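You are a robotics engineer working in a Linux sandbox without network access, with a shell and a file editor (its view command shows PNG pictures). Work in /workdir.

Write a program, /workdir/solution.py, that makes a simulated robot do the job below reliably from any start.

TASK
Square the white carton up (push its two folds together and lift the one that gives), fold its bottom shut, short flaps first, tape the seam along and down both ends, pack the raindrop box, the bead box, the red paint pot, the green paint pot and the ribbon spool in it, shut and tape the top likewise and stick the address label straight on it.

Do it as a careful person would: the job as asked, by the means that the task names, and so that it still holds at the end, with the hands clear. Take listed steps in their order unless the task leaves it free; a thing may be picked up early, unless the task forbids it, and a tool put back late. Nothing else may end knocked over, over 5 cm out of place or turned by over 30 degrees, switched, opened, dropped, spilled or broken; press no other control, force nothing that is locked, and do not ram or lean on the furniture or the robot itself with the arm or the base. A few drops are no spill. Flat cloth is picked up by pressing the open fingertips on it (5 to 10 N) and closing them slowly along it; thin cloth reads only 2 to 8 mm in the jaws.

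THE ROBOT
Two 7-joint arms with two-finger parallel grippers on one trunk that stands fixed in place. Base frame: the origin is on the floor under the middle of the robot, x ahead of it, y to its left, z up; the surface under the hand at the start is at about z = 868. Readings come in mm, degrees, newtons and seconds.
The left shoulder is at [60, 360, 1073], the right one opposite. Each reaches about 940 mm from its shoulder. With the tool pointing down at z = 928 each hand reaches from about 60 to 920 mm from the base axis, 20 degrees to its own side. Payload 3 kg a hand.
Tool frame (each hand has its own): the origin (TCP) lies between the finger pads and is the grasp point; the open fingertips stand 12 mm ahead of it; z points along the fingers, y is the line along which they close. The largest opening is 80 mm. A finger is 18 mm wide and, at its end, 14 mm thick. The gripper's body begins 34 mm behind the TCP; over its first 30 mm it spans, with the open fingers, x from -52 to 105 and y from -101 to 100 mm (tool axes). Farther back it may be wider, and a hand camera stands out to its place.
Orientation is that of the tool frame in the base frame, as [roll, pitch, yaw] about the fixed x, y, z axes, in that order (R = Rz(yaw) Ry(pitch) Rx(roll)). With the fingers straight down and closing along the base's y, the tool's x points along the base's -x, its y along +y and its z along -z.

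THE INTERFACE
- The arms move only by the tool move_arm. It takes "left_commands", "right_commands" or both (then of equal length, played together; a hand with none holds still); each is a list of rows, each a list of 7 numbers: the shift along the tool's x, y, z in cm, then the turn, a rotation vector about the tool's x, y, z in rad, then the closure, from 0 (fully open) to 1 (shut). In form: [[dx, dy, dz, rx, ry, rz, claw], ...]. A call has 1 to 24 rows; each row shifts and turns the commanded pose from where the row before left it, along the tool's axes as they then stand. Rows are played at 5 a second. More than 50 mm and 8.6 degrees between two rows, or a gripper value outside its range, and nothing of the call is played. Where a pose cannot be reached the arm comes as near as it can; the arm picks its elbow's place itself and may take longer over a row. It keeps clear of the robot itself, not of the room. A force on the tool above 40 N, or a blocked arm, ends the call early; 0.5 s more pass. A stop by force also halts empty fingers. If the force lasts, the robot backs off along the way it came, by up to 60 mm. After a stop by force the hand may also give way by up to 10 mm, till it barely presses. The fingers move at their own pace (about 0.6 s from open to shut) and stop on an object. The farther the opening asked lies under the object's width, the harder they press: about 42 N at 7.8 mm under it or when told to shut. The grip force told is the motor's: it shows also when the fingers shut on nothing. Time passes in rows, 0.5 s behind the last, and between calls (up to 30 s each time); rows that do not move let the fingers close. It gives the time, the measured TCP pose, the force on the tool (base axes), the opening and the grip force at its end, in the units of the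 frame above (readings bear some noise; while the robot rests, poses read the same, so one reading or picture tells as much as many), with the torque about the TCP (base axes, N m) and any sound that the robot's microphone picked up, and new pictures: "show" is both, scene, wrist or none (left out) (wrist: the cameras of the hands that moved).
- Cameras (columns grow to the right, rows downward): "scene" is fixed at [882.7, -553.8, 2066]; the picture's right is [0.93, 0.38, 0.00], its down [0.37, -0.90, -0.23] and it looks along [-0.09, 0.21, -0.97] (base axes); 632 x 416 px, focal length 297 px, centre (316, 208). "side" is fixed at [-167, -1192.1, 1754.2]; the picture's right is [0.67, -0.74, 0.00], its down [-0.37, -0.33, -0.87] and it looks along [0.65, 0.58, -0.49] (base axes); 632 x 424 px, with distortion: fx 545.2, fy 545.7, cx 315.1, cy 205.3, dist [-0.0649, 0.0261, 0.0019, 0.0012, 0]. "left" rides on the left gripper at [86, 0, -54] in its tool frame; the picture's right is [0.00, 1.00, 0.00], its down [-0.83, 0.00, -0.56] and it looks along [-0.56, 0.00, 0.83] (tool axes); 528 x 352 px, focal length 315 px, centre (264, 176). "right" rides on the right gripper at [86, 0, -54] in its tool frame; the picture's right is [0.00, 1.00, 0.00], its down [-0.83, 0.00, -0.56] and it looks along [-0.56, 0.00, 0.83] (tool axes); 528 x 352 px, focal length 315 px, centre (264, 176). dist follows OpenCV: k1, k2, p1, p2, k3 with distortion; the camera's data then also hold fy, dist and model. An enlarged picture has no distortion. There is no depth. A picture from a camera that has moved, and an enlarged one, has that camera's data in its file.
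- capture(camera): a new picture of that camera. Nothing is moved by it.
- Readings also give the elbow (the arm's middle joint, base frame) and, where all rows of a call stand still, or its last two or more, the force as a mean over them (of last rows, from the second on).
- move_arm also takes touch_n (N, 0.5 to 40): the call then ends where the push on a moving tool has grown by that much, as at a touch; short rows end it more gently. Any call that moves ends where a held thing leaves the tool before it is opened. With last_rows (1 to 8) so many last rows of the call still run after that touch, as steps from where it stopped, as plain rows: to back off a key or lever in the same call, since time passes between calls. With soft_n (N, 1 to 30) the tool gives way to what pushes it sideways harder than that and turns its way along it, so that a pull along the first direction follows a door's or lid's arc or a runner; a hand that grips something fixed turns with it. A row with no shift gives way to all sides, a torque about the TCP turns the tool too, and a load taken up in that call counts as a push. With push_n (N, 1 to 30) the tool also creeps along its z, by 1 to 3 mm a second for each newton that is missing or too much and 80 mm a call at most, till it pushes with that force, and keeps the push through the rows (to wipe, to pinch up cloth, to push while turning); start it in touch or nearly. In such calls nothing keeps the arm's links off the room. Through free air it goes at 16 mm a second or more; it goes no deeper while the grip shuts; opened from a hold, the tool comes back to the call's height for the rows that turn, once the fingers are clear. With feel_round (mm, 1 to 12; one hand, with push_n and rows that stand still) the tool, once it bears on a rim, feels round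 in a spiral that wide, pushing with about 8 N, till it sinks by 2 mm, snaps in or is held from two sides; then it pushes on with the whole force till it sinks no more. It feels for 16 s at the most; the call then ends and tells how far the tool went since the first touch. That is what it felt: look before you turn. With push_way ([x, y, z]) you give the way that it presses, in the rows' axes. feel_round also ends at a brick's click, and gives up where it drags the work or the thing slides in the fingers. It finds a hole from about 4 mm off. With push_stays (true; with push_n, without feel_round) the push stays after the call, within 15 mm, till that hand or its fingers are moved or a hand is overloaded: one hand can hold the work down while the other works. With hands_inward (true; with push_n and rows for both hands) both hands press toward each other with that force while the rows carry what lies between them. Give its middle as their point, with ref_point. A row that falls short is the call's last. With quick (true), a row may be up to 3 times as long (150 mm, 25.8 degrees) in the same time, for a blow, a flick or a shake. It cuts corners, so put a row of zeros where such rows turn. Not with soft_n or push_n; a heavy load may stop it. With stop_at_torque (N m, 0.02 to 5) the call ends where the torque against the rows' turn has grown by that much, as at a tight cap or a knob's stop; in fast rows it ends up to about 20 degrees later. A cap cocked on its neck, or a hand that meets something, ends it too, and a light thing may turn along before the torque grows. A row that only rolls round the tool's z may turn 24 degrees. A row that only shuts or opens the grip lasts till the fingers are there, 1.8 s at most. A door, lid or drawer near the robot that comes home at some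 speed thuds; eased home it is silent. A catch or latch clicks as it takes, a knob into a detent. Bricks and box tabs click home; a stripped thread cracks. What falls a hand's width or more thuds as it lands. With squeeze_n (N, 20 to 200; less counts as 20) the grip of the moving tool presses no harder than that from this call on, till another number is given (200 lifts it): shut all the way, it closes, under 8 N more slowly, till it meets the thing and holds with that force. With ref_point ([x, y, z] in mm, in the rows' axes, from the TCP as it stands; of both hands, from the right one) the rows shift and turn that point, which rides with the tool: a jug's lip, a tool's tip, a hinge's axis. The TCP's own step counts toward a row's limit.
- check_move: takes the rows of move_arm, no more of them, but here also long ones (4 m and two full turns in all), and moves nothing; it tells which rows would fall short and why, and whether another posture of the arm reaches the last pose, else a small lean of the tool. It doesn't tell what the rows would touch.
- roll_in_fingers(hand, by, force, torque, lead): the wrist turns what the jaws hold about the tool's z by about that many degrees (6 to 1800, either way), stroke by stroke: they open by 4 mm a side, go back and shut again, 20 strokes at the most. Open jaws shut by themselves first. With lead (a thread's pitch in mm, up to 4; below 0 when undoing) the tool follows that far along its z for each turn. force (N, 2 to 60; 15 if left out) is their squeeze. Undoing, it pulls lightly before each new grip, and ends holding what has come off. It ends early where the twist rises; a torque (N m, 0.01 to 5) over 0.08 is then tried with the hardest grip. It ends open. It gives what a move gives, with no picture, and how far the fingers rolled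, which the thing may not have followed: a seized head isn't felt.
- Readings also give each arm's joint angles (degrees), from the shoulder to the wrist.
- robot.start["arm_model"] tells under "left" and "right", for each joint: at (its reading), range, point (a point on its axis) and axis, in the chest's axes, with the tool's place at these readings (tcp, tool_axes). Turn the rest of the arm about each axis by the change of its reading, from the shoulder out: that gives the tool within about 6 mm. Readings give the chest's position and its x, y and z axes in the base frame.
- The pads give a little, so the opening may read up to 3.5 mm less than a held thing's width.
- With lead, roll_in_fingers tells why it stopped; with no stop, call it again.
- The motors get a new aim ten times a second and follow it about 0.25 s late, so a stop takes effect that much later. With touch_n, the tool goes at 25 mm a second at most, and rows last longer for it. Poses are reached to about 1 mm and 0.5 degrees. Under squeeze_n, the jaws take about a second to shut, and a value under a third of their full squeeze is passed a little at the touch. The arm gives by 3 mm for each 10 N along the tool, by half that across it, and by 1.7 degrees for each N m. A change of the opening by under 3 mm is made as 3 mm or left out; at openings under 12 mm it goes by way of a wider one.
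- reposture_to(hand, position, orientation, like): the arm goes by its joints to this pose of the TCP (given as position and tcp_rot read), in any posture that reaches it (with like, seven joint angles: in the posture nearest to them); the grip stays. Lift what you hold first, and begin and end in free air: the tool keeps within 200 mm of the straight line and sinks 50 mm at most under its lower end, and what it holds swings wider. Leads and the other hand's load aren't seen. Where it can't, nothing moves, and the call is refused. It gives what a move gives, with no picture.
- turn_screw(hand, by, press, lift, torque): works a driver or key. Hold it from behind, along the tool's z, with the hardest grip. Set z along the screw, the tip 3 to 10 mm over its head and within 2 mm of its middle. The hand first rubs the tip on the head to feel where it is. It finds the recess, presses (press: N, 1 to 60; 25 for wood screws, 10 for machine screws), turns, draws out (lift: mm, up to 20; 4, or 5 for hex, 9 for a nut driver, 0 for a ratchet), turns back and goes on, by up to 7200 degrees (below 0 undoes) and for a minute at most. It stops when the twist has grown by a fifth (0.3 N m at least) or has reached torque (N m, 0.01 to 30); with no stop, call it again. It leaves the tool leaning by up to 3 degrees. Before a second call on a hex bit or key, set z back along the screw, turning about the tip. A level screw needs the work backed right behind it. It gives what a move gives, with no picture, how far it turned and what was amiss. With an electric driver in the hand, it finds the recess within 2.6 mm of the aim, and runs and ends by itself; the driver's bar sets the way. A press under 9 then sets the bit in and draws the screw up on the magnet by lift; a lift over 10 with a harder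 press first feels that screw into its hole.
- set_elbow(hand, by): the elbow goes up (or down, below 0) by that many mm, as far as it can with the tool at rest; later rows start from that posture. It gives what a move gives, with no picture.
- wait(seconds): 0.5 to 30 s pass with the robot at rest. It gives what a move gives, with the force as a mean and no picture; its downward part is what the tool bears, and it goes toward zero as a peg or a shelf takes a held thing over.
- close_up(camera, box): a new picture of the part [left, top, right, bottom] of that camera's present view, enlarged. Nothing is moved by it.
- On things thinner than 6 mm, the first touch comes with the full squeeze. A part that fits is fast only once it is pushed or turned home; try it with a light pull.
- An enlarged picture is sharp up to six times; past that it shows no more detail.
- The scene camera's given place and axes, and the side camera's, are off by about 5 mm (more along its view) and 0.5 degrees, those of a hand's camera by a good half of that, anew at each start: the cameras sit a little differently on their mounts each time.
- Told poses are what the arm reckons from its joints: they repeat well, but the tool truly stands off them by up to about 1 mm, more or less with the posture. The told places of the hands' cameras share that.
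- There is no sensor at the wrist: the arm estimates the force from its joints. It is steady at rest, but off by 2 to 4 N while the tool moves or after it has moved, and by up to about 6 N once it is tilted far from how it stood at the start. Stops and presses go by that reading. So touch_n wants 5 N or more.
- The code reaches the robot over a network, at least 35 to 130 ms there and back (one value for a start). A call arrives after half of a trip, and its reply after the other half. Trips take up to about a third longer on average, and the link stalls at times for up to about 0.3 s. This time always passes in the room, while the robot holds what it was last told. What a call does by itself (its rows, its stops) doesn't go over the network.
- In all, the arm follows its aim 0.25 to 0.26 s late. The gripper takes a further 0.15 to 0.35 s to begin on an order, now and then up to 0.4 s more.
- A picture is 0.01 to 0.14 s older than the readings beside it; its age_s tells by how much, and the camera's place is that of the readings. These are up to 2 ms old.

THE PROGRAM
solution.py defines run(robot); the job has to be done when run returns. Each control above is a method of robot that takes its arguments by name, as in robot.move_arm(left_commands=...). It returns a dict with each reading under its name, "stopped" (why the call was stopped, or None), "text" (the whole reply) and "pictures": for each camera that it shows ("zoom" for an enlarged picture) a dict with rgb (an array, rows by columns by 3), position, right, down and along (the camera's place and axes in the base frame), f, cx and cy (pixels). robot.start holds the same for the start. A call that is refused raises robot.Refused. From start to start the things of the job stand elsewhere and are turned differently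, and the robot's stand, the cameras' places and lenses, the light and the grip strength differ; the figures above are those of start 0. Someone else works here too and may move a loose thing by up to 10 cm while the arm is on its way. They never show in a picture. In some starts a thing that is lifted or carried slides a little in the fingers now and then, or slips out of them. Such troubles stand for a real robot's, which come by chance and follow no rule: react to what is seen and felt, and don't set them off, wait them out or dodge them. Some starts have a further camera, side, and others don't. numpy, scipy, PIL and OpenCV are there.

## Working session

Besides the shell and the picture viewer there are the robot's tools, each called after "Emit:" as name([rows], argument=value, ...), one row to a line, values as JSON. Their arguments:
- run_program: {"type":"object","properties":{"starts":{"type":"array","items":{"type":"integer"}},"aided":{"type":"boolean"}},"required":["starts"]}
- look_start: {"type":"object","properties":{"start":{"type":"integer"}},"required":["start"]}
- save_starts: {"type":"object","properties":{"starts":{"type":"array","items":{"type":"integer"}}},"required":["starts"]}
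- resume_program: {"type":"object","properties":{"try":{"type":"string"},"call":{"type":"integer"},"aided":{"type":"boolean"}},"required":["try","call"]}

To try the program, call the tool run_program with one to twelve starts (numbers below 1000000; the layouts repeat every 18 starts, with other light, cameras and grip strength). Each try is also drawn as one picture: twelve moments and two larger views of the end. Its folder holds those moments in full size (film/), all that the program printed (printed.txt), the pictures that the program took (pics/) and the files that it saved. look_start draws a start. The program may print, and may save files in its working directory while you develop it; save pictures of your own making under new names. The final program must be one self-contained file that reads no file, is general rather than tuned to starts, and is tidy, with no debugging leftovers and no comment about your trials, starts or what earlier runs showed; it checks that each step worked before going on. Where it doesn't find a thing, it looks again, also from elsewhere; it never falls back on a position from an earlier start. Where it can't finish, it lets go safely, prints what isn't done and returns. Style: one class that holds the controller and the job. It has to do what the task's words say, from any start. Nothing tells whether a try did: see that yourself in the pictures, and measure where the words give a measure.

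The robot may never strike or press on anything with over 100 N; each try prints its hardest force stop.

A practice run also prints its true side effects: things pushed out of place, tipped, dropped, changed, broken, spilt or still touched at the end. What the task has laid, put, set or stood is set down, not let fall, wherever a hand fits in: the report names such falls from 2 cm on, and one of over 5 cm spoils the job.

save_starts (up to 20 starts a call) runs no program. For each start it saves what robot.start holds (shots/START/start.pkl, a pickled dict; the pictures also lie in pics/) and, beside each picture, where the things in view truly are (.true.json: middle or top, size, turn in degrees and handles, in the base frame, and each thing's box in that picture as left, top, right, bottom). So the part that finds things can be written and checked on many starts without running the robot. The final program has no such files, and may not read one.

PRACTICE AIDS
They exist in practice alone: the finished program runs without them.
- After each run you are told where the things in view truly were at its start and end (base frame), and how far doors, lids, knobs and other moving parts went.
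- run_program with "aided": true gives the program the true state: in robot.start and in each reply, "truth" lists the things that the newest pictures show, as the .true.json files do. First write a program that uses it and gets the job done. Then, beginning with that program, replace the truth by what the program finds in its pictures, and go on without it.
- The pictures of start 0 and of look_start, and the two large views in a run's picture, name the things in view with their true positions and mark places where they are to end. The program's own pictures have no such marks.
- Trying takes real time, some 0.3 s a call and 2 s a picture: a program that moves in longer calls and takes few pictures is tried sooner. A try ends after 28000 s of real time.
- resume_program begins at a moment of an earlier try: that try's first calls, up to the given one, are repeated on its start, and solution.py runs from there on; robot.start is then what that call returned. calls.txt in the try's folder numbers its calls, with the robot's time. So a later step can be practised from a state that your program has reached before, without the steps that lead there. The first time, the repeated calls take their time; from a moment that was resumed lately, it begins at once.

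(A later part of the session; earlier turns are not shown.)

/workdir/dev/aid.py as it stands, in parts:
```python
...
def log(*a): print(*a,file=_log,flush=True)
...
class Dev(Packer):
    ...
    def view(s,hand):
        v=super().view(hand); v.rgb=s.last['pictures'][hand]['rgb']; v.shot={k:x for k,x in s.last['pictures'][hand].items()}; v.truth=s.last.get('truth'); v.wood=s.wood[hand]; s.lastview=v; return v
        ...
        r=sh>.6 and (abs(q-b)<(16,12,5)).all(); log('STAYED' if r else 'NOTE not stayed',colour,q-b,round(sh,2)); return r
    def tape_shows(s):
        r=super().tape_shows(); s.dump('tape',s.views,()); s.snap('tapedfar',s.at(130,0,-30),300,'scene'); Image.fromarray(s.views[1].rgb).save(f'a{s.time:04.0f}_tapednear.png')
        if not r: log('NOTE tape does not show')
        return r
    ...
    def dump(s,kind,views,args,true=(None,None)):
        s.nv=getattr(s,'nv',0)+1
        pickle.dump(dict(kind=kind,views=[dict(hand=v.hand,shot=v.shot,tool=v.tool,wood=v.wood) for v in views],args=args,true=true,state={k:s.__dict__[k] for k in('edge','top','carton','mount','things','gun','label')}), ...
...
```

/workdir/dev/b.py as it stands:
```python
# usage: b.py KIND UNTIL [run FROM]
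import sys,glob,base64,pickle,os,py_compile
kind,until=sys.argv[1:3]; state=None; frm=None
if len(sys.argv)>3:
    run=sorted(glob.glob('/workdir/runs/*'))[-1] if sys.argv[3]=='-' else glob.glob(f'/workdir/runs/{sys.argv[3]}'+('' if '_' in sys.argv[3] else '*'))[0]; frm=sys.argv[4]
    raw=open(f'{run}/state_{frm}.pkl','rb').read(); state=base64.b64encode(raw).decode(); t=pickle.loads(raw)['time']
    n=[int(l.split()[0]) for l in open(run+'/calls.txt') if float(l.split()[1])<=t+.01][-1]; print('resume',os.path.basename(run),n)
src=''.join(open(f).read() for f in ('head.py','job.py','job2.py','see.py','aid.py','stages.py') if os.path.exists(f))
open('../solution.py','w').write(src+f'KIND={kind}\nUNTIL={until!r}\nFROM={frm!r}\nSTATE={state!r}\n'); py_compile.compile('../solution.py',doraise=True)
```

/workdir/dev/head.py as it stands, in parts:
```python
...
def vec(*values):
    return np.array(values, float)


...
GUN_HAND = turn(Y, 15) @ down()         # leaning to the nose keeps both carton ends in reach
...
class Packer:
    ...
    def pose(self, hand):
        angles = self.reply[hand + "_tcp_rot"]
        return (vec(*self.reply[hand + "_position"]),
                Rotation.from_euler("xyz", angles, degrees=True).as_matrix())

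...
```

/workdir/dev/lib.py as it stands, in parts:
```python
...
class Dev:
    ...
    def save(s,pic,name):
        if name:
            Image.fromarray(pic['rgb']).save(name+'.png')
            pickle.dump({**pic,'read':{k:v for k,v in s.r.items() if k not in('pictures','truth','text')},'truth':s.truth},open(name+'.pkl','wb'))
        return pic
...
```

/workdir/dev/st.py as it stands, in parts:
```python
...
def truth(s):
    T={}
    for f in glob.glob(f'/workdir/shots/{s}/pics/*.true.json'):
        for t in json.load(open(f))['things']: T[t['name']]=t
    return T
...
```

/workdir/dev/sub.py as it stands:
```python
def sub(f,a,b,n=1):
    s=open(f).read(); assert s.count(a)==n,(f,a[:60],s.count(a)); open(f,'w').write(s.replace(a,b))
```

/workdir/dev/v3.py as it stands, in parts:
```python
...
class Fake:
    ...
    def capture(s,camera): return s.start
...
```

Emit:
resume_program(try="100_start2000", call=812, aided=true)

```text
start 2000: the program ran to its end; ended at 1333 s after 7 calls; force stops 0; side effects: order carton back top is still touched; order carton front top is still touched; order gun is still touched; picture: runs/103_start2000/film.png
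truly, at the start (base frame, mm): white carton middle [663.0, -235.0, 870.0], turned -99.0 degrees; raindrop box middle [642.0, -40.0, 884.0], turned 88.0 degrees; white carton inside top [624.0, -229.0, 971.0], turned -99.0 degrees; bead box middle [606.0, 193.0, 885.0], turned 162.0 degrees; red paint pot middle [527.0, -31.0, 890.0], turned -79.0 degrees; green paint pot middle [500.0, 74.0, 890.0], turned 126.0 degrees; ribbon spool middle [609.0, 54.0, 881.0], turned 167.0 degrees; address label middle [763.0, 29.0, 943.0], turned -57.0 degrees; white carton back bottom flap middle [536.0, -417.0, 881.0], turned to 0.0 degrees (shut 90.0, open 0.0); white carton right bottom flap middle [537.0, -432.0, 873.0], turned to -0.0 degrees (shut 90.0, open 0.0); white carton back wall middle [631.0, -432.0, 881.0], turned to 178.0 degrees (shut 90.0, open 0.0); white carton right wall middle [628.0, -447.0, 873.0], turned to 2.0 degrees (shut 90.0, open 0.0); white carton front bottom flap middle [568.0, -219.0, 870.0], turned to 0.0 degrees (shut 90.0, open 0.0); white carton left bottom flap middle [574.0, -205.0, 877.0], turned to 0.0 degrees (shut 90.0, open 0.0); label feeder middle [782.0, 42.0, 905.0], turned -57.0 degrees; white carton left wall middle [666.0, -220.0, 877.0], turned to 2.0 degrees (shut 90.0, open 0.0)
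truly, at the end (base frame, mm): address label middle [763.0, 29.0, 943.0], turned -57.0 degrees; white carton left top flap middle [504.0, -204.0, 957.0], turned to 90.0 degrees (shut 90.0, open 0.0); red tape gun middle [655.0, -169.0, 1121.0], turned 26.0 degrees; white carton left wall middle [454.0, -215.0, 915.0], turned to 89.6 degrees (shut 90.0, open 0.0); white carton front top flap middle [557.0, -140.0, 961.0], turned to 90.2 degrees (shut 90.0, open 0.0); white carton back top flap middle [580.0, -240.0, 961.0], turned to 90.2 degrees (shut 90.0, open 0.0); white carton back wall middle [591.0, -290.0, 915.0], turned to 90.4 degrees (shut 90.0, open 0.0); third bench drawer middle [606.0, -92.0, 695.0], slid to 0.0 (shut 0.0, open 360.0); label feeder middle [782.0, 42.0, 905.0], turned -57.0 degrees
truly, parts that move: white carton back bottom flap turns from 90 (shut) to 0 (open) degrees: 0 at the start, 0 to 0 on the way, 0 at the end; white carton right bottom flap turns from 90 (shut) to 0 (open) degrees: -0 at the start, -0 to -0 on the way, -0 at the end; white carton back wall turns from 90 (shut) to 0 (open) degrees: 178 at the start, 90.4 to 178 on the way, 90.4 at the end; white carton right wall turns from 90 (shut) to 0 (open) degrees: 2 at the start, 2 to 89.6 on the way, 89.6 at the end; white carton front bottom flap turns from 90 (shut) to 0 (open) degrees: 0 at the start, 0 to 0 on the way, 0 at the end; white carton left bottom flap turns from 90 (shut) to 0 (open) degrees: 0 at the start, 0 to 0 on the way, 0 at the end; white carton left wall turns from 90 (shut) to 0 (open) degrees: 2 at the start, 2 to 89.6 on the way, 89.6 at the end; white carton left top flap turns from 90 (shut) to 0 (open) degrees: 90 at the start, 88.1 to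 90 on the way, 90 at the end
```

```bash
cd /workdir/runs; grep -h '##' 102*/log.txt 103*/log.txt | cut -c1-420; python3 - <<'EOF'
from PIL import Image
import glob
fs=[sorted(glob.glob(f'/workdir/runs/{r}*/a*.png')) for r in ('102','103')]
print(fs)
W,H=528,352
im=Image.new('RGB',(W*3,H*2))
for j,f in enumerate(fs):
    f=[x for x in f if 'left' not in x]
    for i,x in enumerate(f[:3]): im.paste(Image.open(x).resize((W,H)),(i*W,j*H))
im.save('/workdir/pics/s.png')
EOF
```

```text
## {'name': 'red tape gun', 'centre': [651.0, -167.0, 1121.0], 'size': [307.0, 125.0, 58.0], 'yaw': 48.0, 'tilt': 94, 'foot_top_z': [960.0, 1282.0], 'handles': [[626.0, -179.0, 1212.0]]}
## [ 631.6 -175.  1156.6] [22.7, -73.7, -99.8] [ 4.  -3.1  3.6] [0.12, 0.47, -0.22]
## {'name': 'white carton', 'centre': [546.0, -90.0, 915.0], 'size': [230.0, 91.0, 4.0], 'yaw': 12.0, 'tilt': 90, 'foot_top_z': [870.0, 961.0]}
## {'name': 'white carton front top flap', 'centre': [557.0, -140.0, 961.0], 'handles': [[566.0, -181.0, 961.0]], 'moves': 'turns', 'axis': [0.98, 0.21, 0.0], 'pivot': [546.0, -90.0, 961.0], 'now': 90.3, 'shut_open': [90.0, 0.0]}
## {'name': 'white carton back top flap', 'centre': [580.0, -239.0, 961.0], 'handles': [[571.0, -198.0, 961.0]], 'moves': 'turns', 'axis': [-0.98, -0.21, 0.0], 'pivot': [591.0, -289.0, 961.0], 'now': 90.2, 'shut_open': [90.0, 0.0]}
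## {'name': 'red tape gun', 'centre': [655.0, -169.0, 1121.0], 'size': [307.0, 125.0, 58.0], 'yaw': 26.0, 'tilt': 92, 'foot_top_z': [961.0, 1280.0], 'handles': [[629.0, -177.0, 1212.0]]}
## [ 634.7 -176.  1155.7] [22.9, -74.1, -100.0] [ 3.5 -3.1  4.9] [0.06, 0.4, -0.06]
## {'name': 'white carton', 'centre': [547.0, -90.0, 915.0], 'size': [230.0, 91.0, 4.0], 'yaw': 12.0, 'tilt': 90, 'foot_top_z': [870.0, 961.0]}
## {'name': 'white carton front top flap', 'centre': [557.0, -140.0, 961.0], 'handles': [[566.0, -182.0, 961.0]], 'moves': 'turns', 'axis': [0.98, 0.21, 0.0], 'pivot': [546.0, -91.0, 961.0], 'now': 90.2, 'shut_open': [90.0, 0.0]}
## {'name': 'white carton back top flap', 'centre': [580.0, -240.0, 961.0], 'handles': [[571.0, -199.0, 961.0]], 'moves': 'turns', 'axis': [-0.98, -0.21, 0.0], 'pivot': [591.0, -290.0, 961.0], 'now': 90.2, 'shut_open': [90.0, 0.0]}
[['/workdir/runs/102_start2000/a1103_scene.png', '/workdir/runs/102_start2000/a1103_side.png', '/workdir/runs/102_start2000/a_left.png', '/workdir/runs/102_start2000/a_right.png'], ['/workdir/runs/103_start2000/a1103_scene.png', '/workdir/runs/103_start2000/a1103_side.png', '/workdir/runs/103_start2000/a_left.png', '/workdir/runs/103_start2000/a_right.png']]
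```

View /workdir/pics/s.png

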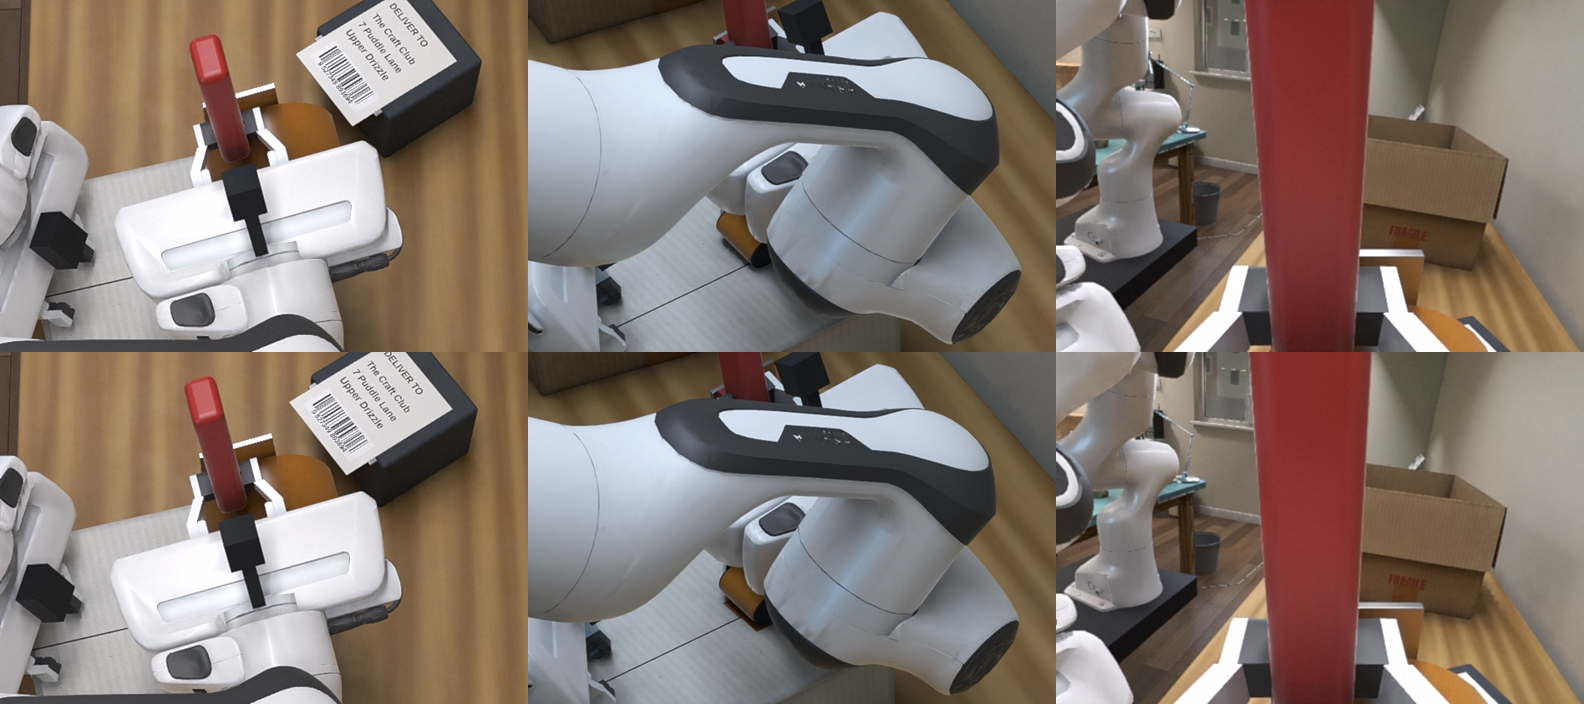

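```bash
cd /workdir/dev; cat > e_tmp.py <<'EOF'
from sub import sub
sub('aid.py','''    def tape_shows(s):''','''    def gunlog(s,tag):
        v=s.view('right'); s.robot.capture(camera='scene'); t=s.truth['red tape gun']; s.dump('gun'+tag,[v],(t,s.pose('right'),s.reply['right_grip_force']))
        R=s.pose('right')[1]; d=vec(*t['handles'][0])-t['centre']; d=(R@GUN_HAND.T).T@d
        log('GUN',tag,'tilt',t['tilt'],'nominal',round(math.degrees(math.acos((R@GUN_HAND.T)[2,2])),1),'d',d,'grip',s.reply['right_grip_force'])
    def take_gun(s):
        super().take_gun(); s.gunlog('taken')
    def start_tape(s):
        s.gunlog('far'); super().start_tape()
    def roll_on_top(s,stops,z,free):
        s.gunlog('top'); return super().roll_on_top(stops,z,free)
    def tape_shows(s):''')
EOF
python3 e_tmp.py; rm e_tmp.py; python3 b.py Dev label
```

```text
(no output)
```

Emit:
run_program(starts=[1009,1011,2000,2002,2008,2009,3001,3004], aided=true)

```text
start 1009: the program ran to its end; ended at 1441 s after 879 calls; force stops 0; side effects: none; picture: runs/104_start1009/film.png
truly, at the start (base frame, mm): white carton middle [610.0, -237.0, 870.0], turned -89.0 degrees; raindrop box middle [635.0, 225.0, 884.0], turned -89.0 degrees; white carton inside top [571.0, -238.0, 971.0], turned -89.0 degrees; bead box middle [565.0, 88.0, 885.0], turned 86.0 degrees; red paint pot middle [813.0, -142.0, 890.0], turned -177.0 degrees; green paint pot middle [663.0, 37.0, 890.0], turned 67.0 degrees; ribbon spool middle [628.0, -52.0, 881.0], turned -79.0 degrees; address label middle [765.0, 21.0, 943.0], turned -98.0 degrees; label feeder middle [787.0, 18.0, 905.0], turned -98.0 degrees; white carton left bottom flap middle [518.0, -224.0, 877.0],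 turned to 0.0 degrees (shut 90.0, open 0.0); white carton back bottom flap middle [518.0, -439.0, 881.0], turned to 0.0 degrees (shut 90.0, open 0.0); white carton front bottom flap middle [514.0, -239.0, 870.0], turned to 0.0 degrees (shut 90.0, open 0.0); white carton right bottom flap middle [523.0, -454.0, 873.0], turned to -0.0 degrees (shut 90.0, open 0.0); white carton left wall middle [610.0, -222.0, 877.0], turned to 2.0 degrees (shut 90.0, open 0.0); white carton back wall middle [615.0, -437.0, 881.0], turned to 178.0 degrees (shut 90.0, open 0.0); open cardboard box middle [717.0, 528.0, 988.0], turned -87.0 degrees
truly, at the end (base frame, mm): white carton middle [542.0, -94.0, 915.0], turned 12.0 degrees; white carton inside top [564.0, -194.0, 876.0], turned 12.0 degrees; bead box middle [552.0, -122.0, 893.0], turned -77.0 degrees; red paint pot middle [591.0, -176.0, 898.0], turned -79.0 degrees; green paint pot middle [539.0, -186.0, 898.0], turned 44.0 degrees; ribbon spool middle [576.0, -232.0, 920.0], turned -124.0 degrees; address label middle [548.0, -146.0, 963.0], turned -76.0 degrees; white carton left top flap middle [502.0, -206.0, 957.0], turned to 89.8 degrees (shut 90.0, open 0.0); white carton back top flap middle [581.0, -242.0, 961.0], turned to 89.7 degrees (shut 90.0, open 0.0); white carton left wall middle [453.0, -218.0, 915.0], turned to 88.2 degrees (shut 90.0, open 0.0); white carton back wall middle [592.0, -292.0, 915.0], turned to 91.8 degrees (shut 90.0, open 0.0); open cardboard box middle [717.0, 528.0, 988.0], turned -87.0 degrees; red tape gun middle [615.0, -621.0, 897.0], turned 13.0 degrees
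truly, parts that move: white carton left bottom flap turns from 90 (shut) to 0 (open) degrees: 0 at the start, -0.5 to 106.5 on the way, 89.8 at the end; white carton back bottom flap turns from 90 (shut) to 0 (open) degrees: 0 at the start, -22.6 to 90.2 on the way, 90 at the end; white carton front bottom flap turns from 90 (shut) to 0 (open) degrees: 0 at the start, -21.3 to 90.2 on the way, 90 at the end; white carton right bottom flap turns from 90 (shut) to 0 (open) degrees: -0 at the start, -0.9 to 106.3 on the way, 89.8 at the end; white carton left wall turns from 90 (shut) to 0 (open) degrees: 2 at the start, 2 to 103.1 on the way, 88.2 at the end; white carton back wall turns from 90 (shut) to 0 (open) degrees: 178 at the start, 76.9 to 178 on the way, 91.8 at the end; white carton left top flap turns from 90 (shut) to 0 (open) degrees: 0 at the start, -0.1 to 103.2 on the way, 89.8 at the end; white carton front top flap turns from 90 (shut) to 0 (open) degrees: 0 at the start, -17.5 to 90.2 on the way, 90 at the end

start 1011: the program ran to its end; ended at 1501 s after 947 calls; force stops 0; side effects: none; picture: runs/104_start1011/film.png
truly, at the start (base frame, mm): white carton middle [610.0, -245.0, 870.0], turned -93.0 degrees; raindrop box middle [646.0, -61.0, 884.0], turned -24.0 degrees; white carton inside top [571.0, -243.0, 971.0], turned -93.0 degrees; bead box middle [727.0, 41.0, 885.0], turned -145.0 degrees; red paint pot middle [523.0, -15.0, 890.0], turned -58.0 degrees; green paint pot middle [520.0, 229.0, 890.0], turned -169.0 degrees; ribbon spool middle [517.0, 145.0, 881.0], turned -143.0 degrees; address label middle [816.0, -88.0, 943.0], turned -86.0 degrees; white carton back wall middle [600.0, -445.0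, 881.0], turned to 178.0 degrees (shut 90.0, open 0.0); white carton left wall middle [611.0, -230.0, 877.0], turned to 2.0 degrees (shut 90.0, open 0.0); white carton back bottom flap middle [504.0, -440.0, 881.0], turned to 0.0 degrees (shut 90.0, open 0.0); white carton left bottom flap middle [519.0, -225.0, 877.0], turned to 0.0 degrees (shut 90.0, open 0.0); white carton right wall middle [599.0, -460.0, 873.0], turned to 2.0 degrees (shut 90.0, open 0.0); white carton front bottom flap middle [514.0, -240.0, 870.0], turned to 0.0 degrees (shut 90.0, open 0.0); white carton right bottom flap middle [507.0, -455.0, 873.0], turned to -0.0 degrees (shut 90.0, open 0.0); white carton back top flap middle [696.0, -449.0, 881.0], turned to 0.0 degrees (shut 90.0, open 0.0)
truly, at the end (base frame, mm): white carton middle [500.0, -173.0, 915.0], turned 16.0 degrees; raindrop box middle [550.0, -322.0, 891.0], turned -164.0 degrees; white carton inside top [528.0, -270.0, 876.0], turned 16.0 degrees; bead box middle [513.0, -197.0, 893.0], turned -74.0 degrees; red paint pot middle [556.0, -248.0, 898.0], turned 60.0 degrees; green paint pot middle [502.0, -260.0, 895.0], turned 24.0 degrees; ribbon spool middle [545.0, -305.0, 920.0], turned 144.0 degrees; address label middle [514.0, -220.0, 963.0], turned -73.0 degrees; white carton left top flap middle [467.0, -286.0, 957.0], turned to 89.8 degrees (shut 90.0, open 0.0); white carton back top flap middle [548.0, -318.0, 961.0], turned to 89.7 degrees (shut 90.0, open 0.0); white carton left wall middle [419.0, -302.0, 915.0], turned to 88.2 degrees (shut 90.0, open 0.0); white carton back wall middle [562.0, -367.0, 915.0], turned to 91.8 degrees (shut 90.0, open 0.0); white carton front top flap middle [514.0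, -221.0, 961.0], turned to 90.0 degrees (shut 90.0, open 0.0); white carton left bottom flap middle [467.0, -286.0, 873.0], turned to 89.8 degrees (shut 90.0, open 0.0); white carton right top flap middle [595.0, -253.0, 957.0], turned to 89.8 degrees (shut 90.0, open 0.0); open cardboard box middle [717.0, 528.0, 988.0], turned -87.0 degrees
truly, parts that move: white carton back wall turns from 90 (shut) to 0 (open) degrees: 178 at the start, 75.1 to 178 on the way, 91.8 at the end; white carton left wall turns from 90 (shut) to 0 (open) degrees: 2 at the start, 2 to 104.9 on the way, 88.2 at the end; white carton back bottom flap turns from 90 (shut) to 0 (open) degrees: 0 at the start, -23.2 to 90.2 on the way, 90 at the end; white carton left bottom flap turns from 90 (shut) to 0 (open) degrees: 0 at the start, 0 to 108.4 on the way, 89.8 at the end; white carton right wall turns from 90 (shut) to 0 (open) degrees: 2 at the start, 2 to 104.9 on the way, 88.2 at the end; white carton front bottom flap turns from 90 (shut) to 0 (open) degrees: 0 at the start, -24 to 90.2 on the way, 90 at the end; white carton right bottom flap turns from 90 (shut) to 0 (open) degrees: -0 at the start, -0.3 to 106.9 on the way, 89.8 at the end; white carton back top flap turns from 90 (shut) to 0 (open) degrees: 0 at the start, -17.4 to 90.2 on the way, 89.7 at the end

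start 2000: the program ran to its end; ended at 1443 s after 901 calls; force stops 1, the hardest at 41 N; side effects: order label is still touched; picture: runs/104_start2000/film.png
truly, at the start (base frame, mm): white carton middle [663.0, -235.0, 870.0], turned -99.0 degrees; raindrop box middle [642.0, -40.0, 884.0], turned 88.0 degrees; white carton inside top [624.0, -229.0, 971.0], turned -99.0 degrees; bead box middle [606.0, 193.0, 885.0], turned 162.0 degrees; red paint pot middle [527.0, -31.0, 890.0], turned -79.0 degrees; green paint pot middle [500.0, 74.0, 890.0], turned 126.0 degrees; ribbon spool middle [609.0, 54.0, 881.0], turned 167.0 degrees; address label middle [763.0, 29.0, 943.0], turned -57.0 degrees; white carton back bottom flap middle [536.0, -417.0, 881.0], turned to 0.0 degrees (shut 90.0, open 0.0); white carton right bottom flap middle [537.0, -432.0, 873.0], turned to -0.0 degrees (shut 90.0, open 0.0); white carton back wall middle [631.0, -432.0, 881.0], turned to 178.0 degrees (shut 90.0, open 0.0); white carton right wall middle [628.0, -447.0, 873.0], turned to 2.0 degrees (shut 90.0, open 0.0); white carton front bottom flap middle [568.0, -219.0, 870.0], turned to 0.0 degrees (shut 90.0, open 0.0); white carton left bottom flap middle [574.0, -205.0, 877.0], turned to 0.0 degrees (shut 90.0, open 0.0); label feeder middle [782.0, 42.0, 905.0], turned -57.0 degrees; white carton left wall middle [666.0, -220.0, 877.0], turned to 2.0 degrees (shut 90.0, open 0.0)
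truly, at the end (base frame, mm): white carton middle [452.0, -197.0, 915.0], turned 43.0 degrees; raindrop box middle [560.0, -313.0, 891.0], turned 42.0 degrees; white carton inside top [521.0, -272.0, 876.0], turned 43.0 degrees; bead box middle [471.0, -216.0, 893.0], turned -48.0 degrees; red paint pot middle [532.0, -244.0, 898.0], turned 8.0 degrees; green paint pot middle [493.0, -279.0, 898.0], turned -56.0 degrees; ribbon spool middle [549.0, -301.0, 920.0], turned 130.0 degrees; address label middle [527.0, -195.0, 1055.0], turned -48.0 degrees; white carton front top flap middle [487.0, -234.0, 961.0], turned to 90.1 degrees (shut 90.0, open 0.0); white carton right top flap middle [570.0, -227.0, 957.0], turned to 89.8 degrees (shut 90.0, open 0.0); white carton left top flap middle [473.0, -316.0, 957.0], turned to 89.8 degrees (shut 90.0, open 0.0); white carton back top flap middle [557.0, -309.0, 961.0], turned to 89.9 degrees (shut 90.0, open 0.0); white carton right wall middle [608.0, -192.0, 915.0], turned to 89.7 degrees (shut 90.0, open 0.0); white carton front bottom flap middle [487.0, -234.0, 870.0], turned to 90.0 degrees (shut 90.0, open 0.0); white carton left wall middle [436.0, -351.0, 915.0], turned to 89.7 degrees (shut 90.0, open 0.0); white carton right bottom flap middle [570.0, -227.0, 873.0], turned to 89.8 degrees (shut 90.0, open 0.0)
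truly, parts that move: white carton back bottom flap turns from 90 (shut) to 0 (open) degrees: 0 at the start, -22.3 to 90.2 on the way, 90 at the end; white carton right bottom flap turns from 90 (shut) to 0 (open) degrees: -0 at the start, -1.5 to 106.3 on the way, 89.8 at the end; white carton back wall turns from 90 (shut) to 0 (open) degrees: 178 at the start, 77.3 to 178 on the way, 90.3 at the end; white carton right wall turns from 90 (shut) to 0 (open) degrees: 2 at the start, 2 to 102.7 on the way, 89.7 at the end; white carton front bottom flap turns from 90 (shut) to 0 (open) degrees: 0 at the start, -21.1 to 90.2 on the way, 90 at the end; white carton left bottom flap turns from 90 (shut) to 0 (open) degrees: 0 at the start, -0.3 to 108.2 on the way, 89.8 at the end; white carton left wall turns from 90 (shut) to 0 (open) degrees: 2 at the start, 2 to 102.7 on the way, 89.7 at the end; third bench drawer slides from 0 (shut) to 360 (open) mm: 0 at the start, 0 to 0 on the way, 0 at the end
STUCK label a place is out of reach

start 2002: the program ran to its end; ended at 1478 s after 909 calls; force stops 0; side effects: none; picture: runs/104_start2002/film.png
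truly, at the start (base frame, mm): white carton middle [543.0, -219.0, 870.0], turned -70.0 degrees; raindrop box middle [488.0, 1.0, 884.0], turned 112.0 degrees; white carton inside top [506.0, -233.0, 971.0], turned -70.0 degrees; bead box middle [730.0, 78.0, 885.0], turned -44.0 degrees; red paint pot middle [597.0, -11.0, 890.0], turned 131.0 degrees; green paint pot middle [773.0, -174.0, 890.0], turned -84.0 degrees; ribbon spool middle [619.0, 100.0, 881.0], turned -98.0 degrees; address label middle [754.0, -50.0, 943.0], turned -90.0 degrees; white carton left bottom flap middle [452.0, -237.0, 877.0], turned to 0.0 degrees (shut 90.0, open 0.0); white carton front bottom flap middle [453.0, -253.0, 870.0], turned to 0.0 degrees (shut 90.0, open 0.0); white carton left wall middle [538.0, -205.0, 877.0], turned to 2.0 degrees (shut 90.0, open 0.0); white carton back bottom flap middle [523.0, -440.0, 881.0], turned to 0.0 degrees (shut 90.0, open 0.0); white carton right bottom flap middle [532.0, -453.0, 873.0], turned to -0.0 degrees (shut 90.0, open 0.0); white carton back wall middle [613.0, -407.0, 881.0], turned to 178.0 degrees (shut 90.0, open 0.0); label feeder middle [777.0, -50.0, 905.0], turned -90.0 degrees; white carton left top flap middle [625.0, -173.0, 877.0], turned to 0.0 degrees (shut 90.0, open 0.0)
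truly, at the end (base frame, mm): white carton middle [517.0, -154.0, 915.0], turned 12.0 degrees; raindrop box middle [553.0, -305.0, 891.0], turned -168.0 degrees; white carton inside top [538.0, -254.0, 876.0], turned 12.0 degrees; bead box middle [526.0, -182.0, 893.0], turned 103.0 degrees; red paint pot middle [565.0, -235.0, 898.0], turned -141.0 degrees; green paint pot middle [517.0, -249.0, 898.0], turned 72.0 degrees; ribbon spool middle [550.0, -292.0, 920.0], turned -176.0 degrees; address label middle [530.0, -203.0, 963.0], turned -78.0 degrees; white carton left top flap middle [476.0, -266.0, 957.0], turned to 89.8 degrees (shut 90.0, open 0.0); white carton back top flap middle [555.0, -302.0, 961.0], turned to 89.6 degrees (shut 90.0, open 0.0); white carton left wall middle [427.0, -278.0, 915.0], turned to 88.2 degrees (shut 90.0, open 0.0); white carton back wall middle [566.0, -352.0, 915.0], turned to 91.8 degrees (shut 90.0, open 0.0); white carton front top flap middle [527.0, -204.0, 961.0], turned to 90.0 degrees (shut 90.0, open 0.0); open cardboard box middle [717.0, 478.0, 988.0], turned -87.0 degrees; white carton left bottom flap middle [476.0, -266.0, 873.0], turned to 89.8 degrees (shut 90.0, open 0.0); white carton right top flap middle [606.0, -240.0, 957.0], turned to 89.8 degrees (shut 90.0, open 0.0)
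truly, parts that move: white carton left bottom flap turns from 90 (shut) to 0 (open) degrees: 0 at the start, 0 to 107.6 on the way, 89.8 at the end; white carton front bottom flap turns from 90 (shut) to 0 (open) degrees: 0 at the start, -23.1 to 90.2 on the way, 90 at the end; white carton left wall turns from 90 (shut) to 0 (open) degrees: 2 at the start, 2 to 104.3 on the way, 88.2 at the end; white carton back bottom flap turns from 90 (shut) to 0 (open) degrees: 0 at the start, -24.2 to 90.3 on the way, 90 at the end; white carton right bottom flap turns from 90 (shut) to 0 (open) degrees: -0 at the start, -0.8 to 105.8 on the way, 89.8 at the end; white carton back wall turns from 90 (shut) to 0 (open) degrees: 178 at the start, 75.7 to 178 on the way, 91.8 at the end; white carton left top flap turns from 90 (shut) to 0 (open) degrees: 0 at the start, 0 to 103.2 on the way, 89.8 at the end; white carton right wall turns from 90 (shut) to 0 (open) degrees: 2 at the start, 2 to 104.3 on the way, 88.2 at the end

start 2008: the program ran to its end; ended at 1330 s after 860 calls; force stops 0; side effects: none; picture: runs/104_start2008/film.png
truly, at the start (base frame, mm): raindrop box middle [709.0, -88.0, 884.0], turned 175.0 degrees; white carton inside top [608.0, -260.0, 971.0], turned -92.0 degrees; bead box middle [573.0, 106.0, 885.0], turned -63.0 degrees; red paint pot middle [564.0, -9.0, 890.0], turned -129.0 degrees; green paint pot middle [482.0, 127.0, 890.0], turned 12.0 degrees; ribbon spool middle [481.0, -61.0, 881.0], turned 162.0 degrees; address label middle [753.0, 78.0, 943.0], turned -62.0 degrees; white carton back bottom flap middle [544.0, -458.0, 881.0], turned to 0.0 degrees (shut 90.0, open 0.0); white carton left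 bottom flap middle [556.0, -243.0, 877.0], turned to 0.0 degrees (shut 90.0, open 0.0); white carton front bottom flap middle [552.0, -258.0, 870.0], turned to 0.0 degrees (shut 90.0, open 0.0); white carton right bottom flap middle [547.0, -473.0, 873.0], turned to -0.0 degrees (shut 90.0, open 0.0); white carton back wall middle [640.0, -461.0, 881.0], turned to 178.0 degrees (shut 90.0, open 0.0); white carton left wall middle [649.0, -247.0, 877.0], turned to 2.0 degrees (shut 90.0, open 0.0); open cardboard box middle [717.0, 528.0, 988.0], turned -87.0 degrees; white carton back top flap middle [737.0, -465.0, 881.0], turned to 0.0 degrees (shut 90.0, open 0.0); white carton left top flap middle [741.0, -250.0, 877.0], turned to 0.0 degrees (shut 90.0, open 0.0)
truly, at the end (base frame, mm): white carton middle [551.0, -82.0, 915.0], turned 13.0 degrees; white carton inside top [574.0, -181.0, 876.0], turned 13.0 degrees; bead box middle [561.0, -109.0, 893.0], turned 104.0 degrees; red paint pot middle [602.0, -161.0, 898.0], turned 78.0 degrees; green paint pot middle [551.0, -174.0, 898.0], turned 162.0 degrees; ribbon spool middle [588.0, -218.0, 920.0], turned -145.0 degrees; address label middle [561.0, -132.0, 963.0], turned -76.0 degrees; white carton left top flap middle [512.0, -195.0, 957.0], turned to 89.8 degrees (shut 90.0, open 0.0); white carton back top flap middle [591.0, -230.0, 961.0], turned to 89.7 degrees (shut 90.0, open 0.0); white carton left wall middle [463.0, -207.0, 915.0], turned to 88.5 degrees (shut 90.0, open 0.0); open cardboard box middle [717.0, 528.0, 988.0], turned -87.0 degrees; white carton back wall middle [602.0, -279.0, 915.0], turned to 91.5 degrees (shut 90.0, open 0.0)
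truly, parts that move: white carton back bottom flap turns from 90 (shut) to 0 (open) degrees: 0 at the start, -24.5 to 90.2 on the way, 90 at the end; white carton left bottom flap turns from 90 (shut) to 0 (open) degrees: 0 at the start, 0 to 107.2 on the way, 89.8 at the end; white carton front bottom flap turns from 90 (shut) to 0 (open) degrees: 0 at the start, -24 to 90.2 on the way, 90 at the end; white carton right bottom flap turns from 90 (shut) to 0 (open) degrees: -0 at the start, -0.3 to 105.6 on the way, 89.8 at the end; white carton back wall turns from 90 (shut) to 0 (open) degrees: 178 at the start, 74.9 to 178 on the way, 91.5 at the end; white carton left wall turns from 90 (shut) to 0 (open) degrees: 2 at the start, 2 to 105.1 on the way, 88.5 at the end; white carton back top flap turns from 90 (shut) to 0 (open) degrees: 0 at the start, -17.4 to 90.3 on the way, 89.7 at the end; white carton left top flap turns from 90 (shut) to 0 (open) degrees: 0 at the start, 0 to 103.2 on the way, 89.8 at the end

start 2009: the program ran to its end; ended at 1316 s after 861 calls; force stops 0; side effects: none; picture: runs/104_start2009/film.png
truly, at the start (base frame, mm): white carton middle [660.0, -130.0, 870.0], turned -90.0 degrees; raindrop box middle [707.0, 53.0, 884.0], turned -52.0 degrees; white carton inside top [620.0, -130.0, 971.0], turned -90.0 degrees; bead box middle [682.0, 155.0, 885.0], turned -31.0 degrees; red paint pot middle [522.0, 42.0, 890.0], turned -38.0 degrees; green paint pot middle [527.0, 277.0, 890.0], turned 173.0 degrees; ribbon spool middle [711.0, 240.0, 881.0], turned -138.0 degrees; address label middle [808.0, 100.0, 943.0], turned -90.0 degrees; white carton back bottom flap middle [564.0, -330.0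, 881.0], turned to 0.0 degrees (shut 90.0, open 0.0); white carton right bottom flap middle [567.0, -345.0, 873.0], turned to -0.0 degrees (shut 90.0, open 0.0); white carton back wall middle [660.0, -330.0, 881.0], turned to 178.0 degrees (shut 90.0, open 0.0); white carton front bottom flap middle [564.0, -130.0, 870.0], turned to 0.0 degrees (shut 90.0, open 0.0); white carton right wall middle [660.0, -345.0, 873.0], turned to 2.0 degrees (shut 90.0, open 0.0); white carton left bottom flap middle [568.0, -115.0, 877.0], turned to 0.0 degrees (shut 90.0, open 0.0); white carton left wall middle [660.0, -115.0, 877.0], turned to 2.0 degrees (shut 90.0, open 0.0); white carton back top flap middle [756.0, -330.0, 881.0], turned to 0.0 degrees (shut 90.0, open 0.0)
truly, at the end (base frame, mm): white carton middle [590.0, -26.0, 915.0], turned 11.0 degrees; raindrop box middle [623.0, -180.0, 891.0], turned -169.0 degrees; white carton inside top [610.0, -126.0, 876.0], turned 11.0 degrees; bead box middle [598.0, -52.0, 893.0], turned -78.0 degrees; red paint pot middle [634.0, -110.0, 898.0], turned 8.0 degrees; green paint pot middle [585.0, -117.0, 898.0], turned -41.0 degrees; ribbon spool middle [620.0, -163.0, 920.0], turned 153.0 degrees; address label middle [594.0, -77.0, 963.0], turned -78.0 degrees
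truly, parts that move: white carton back bottom flap turns from 90 (shut) to 0 (open) degrees: 0 at the start, -22.2 to 90.3 on the way, 90 at the end; white carton right bottom flap turns from 90 (shut) to 0 (open) degrees: -0 at the start, -0.3 to 106.6 on the way, 89.8 at the end; white carton back wall turns from 90 (shut) to 0 (open) degrees: 178 at the start, 76.6 to 178 on the way, 91.7 at the end; white carton front bottom flap turns from 90 (shut) to 0 (open) degrees: 0 at the start, -22 to 90.2 on the way, 90 at the end; white carton right wall turns from 90 (shut) to 0 (open) degrees: 2 at the start, 2 to 103.4 on the way, 88.3 at the end; white carton left bottom flap turns from 90 (shut) to 0 (open) degrees: 0 at the start, -0.3 to 106.1 on the way, 89.8 at the end; white carton left wall turns from 90 (shut) to 0 (open) degrees: 2 at the start, 2 to 103.4 on the way, 88.3 at the end; white carton back top flap turns from 90 (shut) to 0 (open) degrees: 0 at the start, -17.5 to 90.3 on the way, 89.7 at the end

start 3001: the program ran to its end; ended at 1308 s after 851 calls; force stops 0; side effects: none; picture: runs/104_start3001/film.png
truly, at the start (base frame, mm): white carton middle [660.0, -80.0, 870.0], turned -90.0 degrees; raindrop box middle [681.0, 88.0, 884.0], turned 57.0 degrees; white carton inside top [620.0, -80.0, 971.0], turned -90.0 degrees; bead box middle [653.0, 230.0, 885.0], turned -104.0 degrees; red paint pot middle [560.0, 86.0, 890.0], turned 61.0 degrees; green paint pot middle [641.0, 294.0, 890.0], turned 172.0 degrees; ribbon spool middle [526.0, 324.0, 881.0], turned 68.0 degrees; address label middle [808.0, 150.0, 943.0], turned -90.0 degrees; white carton back bottom flap middle [564.0, -280.0, 881.0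], turned to 0.0 degrees (shut 90.0, open 0.0); white carton back wall middle [660.0, -280.0, 881.0], turned to 178.0 degrees (shut 90.0, open 0.0); white carton right bottom flap middle [568.0, -295.0, 873.0], turned to -0.0 degrees (shut 90.0, open 0.0); white carton right wall middle [660.0, -295.0, 873.0], turned to 2.0 degrees (shut 90.0, open 0.0); white carton back top flap middle [756.0, -280.0, 881.0], turned to 0.0 degrees (shut 90.0, open 0.0); white carton front bottom flap middle [564.0, -80.0, 870.0], turned to 0.0 degrees (shut 90.0, open 0.0); white carton left bottom flap middle [568.0, -65.0, 877.0], turned to 0.0 degrees (shut 90.0, open 0.0); white carton right top flap middle [752.0, -295.0, 873.0], turned to -0.0 degrees (shut 90.0, open 0.0)
truly, at the end (base frame, mm): white carton middle [599.0, 20.0, 915.0], turned 11.0 degrees; raindrop box middle [632.0, -135.0, 891.0], turned 11.0 degrees; white carton inside top [617.0, -80.0, 876.0], turned 11.0 degrees; bead box middle [607.0, -7.0, 893.0], turned 101.0 degrees; red paint pot middle [641.0, -65.0, 898.0], turned 118.0 degrees; green paint pot middle [591.0, -72.0, 898.0], turned -3.0 degrees; ribbon spool middle [628.0, -118.0, 920.0], turned -11.0 degrees; address label middle [611.0, -30.0, 963.0], turned -79.0 degrees
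truly, parts that move: white carton back bottom flap turns from 90 (shut) to 0 (open) degrees: 0 at the start, -23.6 to 90.2 on the way, 90 at the end; white carton back wall turns from 90 (shut) to 0 (open) degrees: 178 at the start, 75.2 to 178 on the way, 91.7 at the end; white carton right bottom flap turns from 90 (shut) to 0 (open) degrees: -0 at the start, -0 to 107.1 on the way, 89.8 at the end; white carton right wall turns from 90 (shut) to 0 (open) degrees: 2 at the start, 2 to 104.8 on the way, 88.3 at the end; white carton back top flap turns from 90 (shut) to 0 (open) degrees: 0 at the start, -17.4 to 90.3 on the way, 89.7 at the end; white carton front bottom flap turns from 90 (shut) to 0 (open) degrees: 0 at the start, -23.4 to 90.2 on the way, 90 at the end; white carton left bottom flap turns from 90 (shut) to 0 (open) degrees: 0 at the start, 0 to 107.1 on the way, 89.8 at the end; white carton right top flap turns from 90 (shut) to 0 (open) degrees: -0 at the start, -0 to 103.2 on the way, 89.8 at the end

start 3004: the program ran to its end; ended at 1896 s after 1190 calls; force stops 0; side effects: none; picture: runs/104_start3004/film.png
truly, at the start (base frame, mm): white carton middle [659.0, -290.0, 870.0], turned -108.0 degrees; raindrop box middle [674.0, 168.0, 884.0], turned -52.0 degrees; white carton inside top [622.0, -278.0, 971.0], turned -108.0 degrees; bead box middle [566.0, 32.0, 885.0], turned 126.0 degrees; red paint pot middle [486.0, -194.0, 890.0], turned -109.0 degrees; green paint pot middle [567.0, -48.0, 890.0], turned -76.0 degrees; ribbon spool middle [653.0, -52.0, 881.0], turned -156.0 degrees; address label middle [805.0, -77.0, 943.0], turned -84.0 degrees; white carton back bottom flap middle [506.0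, -451.0, 881.0], turned to 0.0 degrees (shut 90.0, open 0.0); white carton right bottom flap middle [505.0, -466.0, 873.0], turned to -0.0 degrees (shut 90.0, open 0.0); white carton left bottom flap middle [576.0, -247.0, 877.0], turned to 0.0 degrees (shut 90.0, open 0.0); white carton front bottom flap middle [568.0, -261.0, 870.0], turned to 0.0 degrees (shut 90.0, open 0.0); white carton back wall middle [598.0, -480.0, 881.0], turned to 178.0 degrees (shut 90.0, open 0.0); white carton right wall middle [593.0, -495.0, 873.0], turned to 2.0 degrees (shut 90.0, open 0.0); white carton left wall middle [664.0, -276.0, 877.0], turned to 2.0 degrees (shut 90.0, open 0.0)
truly, at the end (base frame, mm): white carton middle [527.0, -139.0, 915.0], turned 12.0 degrees; raindrop box middle [563.0, -294.0, 891.0], turned -168.0 degrees; white carton inside top [548.0, -238.0, 876.0], turned 12.0 degrees; bead box middle [534.0, -165.0, 893.0], turned -78.0 degrees; red paint pot middle [571.0, -224.0, 898.0], turned 44.0 degrees; ribbon spool middle [559.0, -277.0, 920.0], turned 112.0 degrees; address label middle [805.0, -77.0, 943.0], turned -84.0 degrees; white carton left top flap middle [484.0, -252.0, 957.0], turned to 89.8 degrees (shut 90.0, open 0.0); white carton back top flap middle [560.0, -288.0, 961.0], turned to 89.9 degrees (shut 90.0, open 0.0); white carton left wall middle [435.0, -263.0, 915.0], turned to 89.7 degrees (shut 90.0, open 0.0); white carton back wall middle [571.0, -338.0, 915.0], turned to 90.3 degrees (shut 90.0, open 0.0); open cardboard box middle [717.0, 478.0, 988.0], turned -87.0 degrees; white carton front top flap middle [538.0, -188.0, 961.0], turned to 90.1 degrees (shut 90.0, open 0.0); white carton left bottom flap middle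 [484.0, -252.0, 873.0], turned to 89.8 degrees (shut 90.0, open 0.0); white carton right top flap middle [613.0, -224.0, 957.0], turned to 89.8 degrees (shut 90.0, open 0.0); white carton back bottom flap middle [560.0, -288.0, 870.0], turned to 90.0 degrees (shut 90.0, open 0.0)
truly, parts that move: white carton back bottom flap turns from 90 (shut) to 0 (open) degrees: 0 at the start, -23.2 to 90.2 on the way, 90 at the end; white carton right bottom flap turns from 90 (shut) to 0 (open) degrees: -0 at the start, -1.5 to 105.3 on the way, 89.8 at the end; white carton left bottom flap turns from 90 (shut) to 0 (open) degrees: 0 at the start, -0.2 to 106.7 on the way, 89.8 at the end; white carton front bottom flap turns from 90 (shut) to 0 (open) degrees: 0 at the start, -22.3 to 90.2 on the way, 90 at the end; white carton back wall turns from 90 (shut) to 0 (open) degrees: 178 at the start, 79.5 to 178 on the way, 90.3 at the end; white carton right wall turns from 90 (shut) to 0 (open) degrees: 2 at the start, 2 to 100.5 on the way, 89.7 at the end; white carton left wall turns from 90 (shut) to 0 (open) degrees: 2 at the start, 2 to 100.5 on the way, 89.7 at the end; third bench drawer slides from 0 (shut) to 360 (open) mm: 0 at the start, 0 to 0 on the way, 0 at the end
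STUCK tape2 could not tape the seam
```

```bash
cd /workdir/dev; ./T 104 | cut -c1-130 | grep -v 'SEE\|search.look'; grep -H '^GUN' ../runs/104*/log.txt | sed 's/.*start\([0-9]*\).log.txt:GUN/\1/' | awk '{t[$1]=t[$1] " " substr($2,1,2) $4 "/" int($6+.5); if($2=="taken") t[$1]=t[$1] "(" int($NF) ")"} END{for(k in t) print k, t[k]}'
```

```text
## 104_start1009
pack NOTE moved bead box [-13. -39. -213.] to [551. 49. 885.] tilt 0 hands [226 654]
pack 797 lowered.travel L[547 37 1112] F[0 1 -1] w13 heard=thud STOP stopped in row 4 (left hand): the held thing left the tool; t
pack NOTE setback the bead box slipped out
pack NOTE not inside bead box [223.2 18.8 17. ] 73.0 0
pack NOTE fallen bead box (45, 60, 35, False) tilt 0
label label 1.7 0 [963.0, 963.0] [-8.5 49. 1.2]
## 104_start1011
erect NOTE moved raindrop box [-15. 83. -100.] to [630. 23. 884.] tilt 0 hands [625 108]
erect 86 set_aside.travel R[637 37 992] F[3 0 -1] w14 STOP stopped in row 5 (right hand): the held thing left the tool; the comman
erect NOTE fallen raindrop box (50, 80, 32, False) tilt 0
pack NOTE moved green paint pot [-12. -3. -15.] to [508. 226. 890.] tilt 0 hands [133 793]
pack 876 travel.rise L[520 228 1023] F[1 -1 0] w14 STOP stopped in row 5 (left hand): the held thing left the tool; the commanded 
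pack NOTE setback the green paint pot slipped out
pack NOTE not inside green paint pot [389. 83.9 22. ] -158.0 0
pack NOTE fallen green paint pot (40, 40, 45, True) tilt 0
pack 926 lowered.travel L[511 12 1111] F[1 1 -1] w14 heard=thud STOP stopped in row 16 (left hand): the held thing left the tool; 
label label 1.1 0 [963.0, 963.0] [-2.3 48.9 1.2]
## 104_start2000
erect NOTE not stayed white [-18.5 0.8 -1.8] 0.99
erect NOTE setback the flat carton has moved
tape2 NOTE moved red tape gun [249. 304. 34.] to [725. -179. 1049.] tilt 82 hands [253 122]
tape2 1164 attempt.roll_tape R[707 -156 1138] F[0 -4 -4] w22 q[-27 43 36 84 72 95 51] e[318 -439 1257] STOP stopped in row 5 (righ
tape2 NOTE setback stopped in row 5 (right hand): the force on the tool passed its limit at 41 N (the readings are from after the 
tape2 NOTE moved carton leaflet [25. -7. 0.] to [914. -757. 1001.] tilt 0 hands [1366 381]
label 1443 put_label_on.stick_label L[498 -217 1104] F[-1 0 0] w0 SHORT (row 7: the arm would meet the other arm; short by 28.0 mm
label STUCK label a place is out of reach
## 104_start2002
erect NOTE moved red paint pot [-61. 29. 0.] to [536. 18. 890.] tilt 0 hands [594 99]
erect NOTE moved green paint pot [-57. -12. -205.] to [715. -186. 892.] tilt 6 hands [818 235]
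erect 146 set_aside.travel R[730 -101 1111] F[0 -2 3] w14 heard=thud STOP stopped in row 5 (right hand): the held thing left the t
erect NOTE fallen green paint pot (40, 40, 45, True) tilt 0
label label -0.0 0 [963.0, 963.0] [0.7 51.2 1.2]
## 104_start2008
label label 0.6 0 [963.0, 963.0] [-4.9 50.1 1.2]
## 104_start2009
erect NOTE moved red paint pot [-9. 13. -15.] to [513. 55. 890.] tilt 0 hands [104 647]
erect 101 travel.rise L[521 41 994] F[0 1 -2] w15 STOP stopped in row 3 (left hand): the held thing left the tool; the commanded p
erect NOTE fallen red paint pot (40, 40, 45, True) tilt 0
label label 0.1 0 [963.0, 963.0] [-5.1 50.3 1.2]
## 104_start3001
erect NOTE moved bead box [5. 12. 0.] to [658. 242. 885.] tilt 0 hands [108 847]
erect NOTE moved red paint pot [82. 117. -90.] to [642. 203. 890.] tilt 0 hands [107 806]
erect 99 set_aside.travel L[661 228 993] F[0 0 1] w14 heard=thud STOP stopped in row 6 (left hand): the held thing left the tool; 
erect NOTE fallen red paint pot (40, 45, 40, False) tilt 0
pack NOTE fallen red paint pot (40, 40, 45, True) tilt 0
label label 0.1 0 [963.0, 963.0] [2. 50.3 1.2]
## 104_start3004
pack NOTE moved red paint pot [4. 9. -16.] to [561. 145. 890.] tilt 0 hands [101 734]
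pack 918 travel.rise L[556 136 991] F[-2 -1 1] w14 STOP stopped in row 4 (left hand): the held thing left the tool; the commanded 
pack NOTE setback the red paint pot slipped out
pack NOTE not inside red paint pot [314.7 19.9 22. ] -13.0 0
pack NOTE fallen red paint pot (40, 40, 45, True) tilt 0
tape2 NOTE tape does not show
tape2 STUCK tape2 could not tape the seam
1009  ta0/0(20) fa90/90 to92/90 to92/90 ta0/0(19) fa90/90 to93/90 to94/90
1011  ta0/0(43) fa90/90 to91/90 to91/90 ta0/0(43) fa90/90 to91/90 to91/90
2000  ta0/0(20) fa90/90 to92/90 to92/90 ta0/0(20) ta0/0(20) fa91/90 to93/90 to93/90
2002  ta0/0(34) fa90/90 to91/90 to92/90 ta0/0(33) fa90/90 to92/90 to92/90
2008  ta0/0(44) fa90/90 to90/90 to90/90 ta0/1(43) fa91/90 to91/90 to91/90
2009  ta0/0(24) fa90/90 to92/90 to92/90 ta0/0(23) fa90/90 to93/90 to93/90
3001  ta0/0(38) fa86/90 to85/90 to85/90 ta0/0(38) fa91/90 to92/90 to92/90
3004  ta0/0(43) fa90/90 to90/90 to90/90 ta0/0(44) fa90/90 to90/90 to90/90 ta0/0(44) fa90/90 to91/90 to91/90 ta0/1(44) fa91/90 to91/90 to91/90 ta0/0(43) fa90/90 to90/90 to90/90
```

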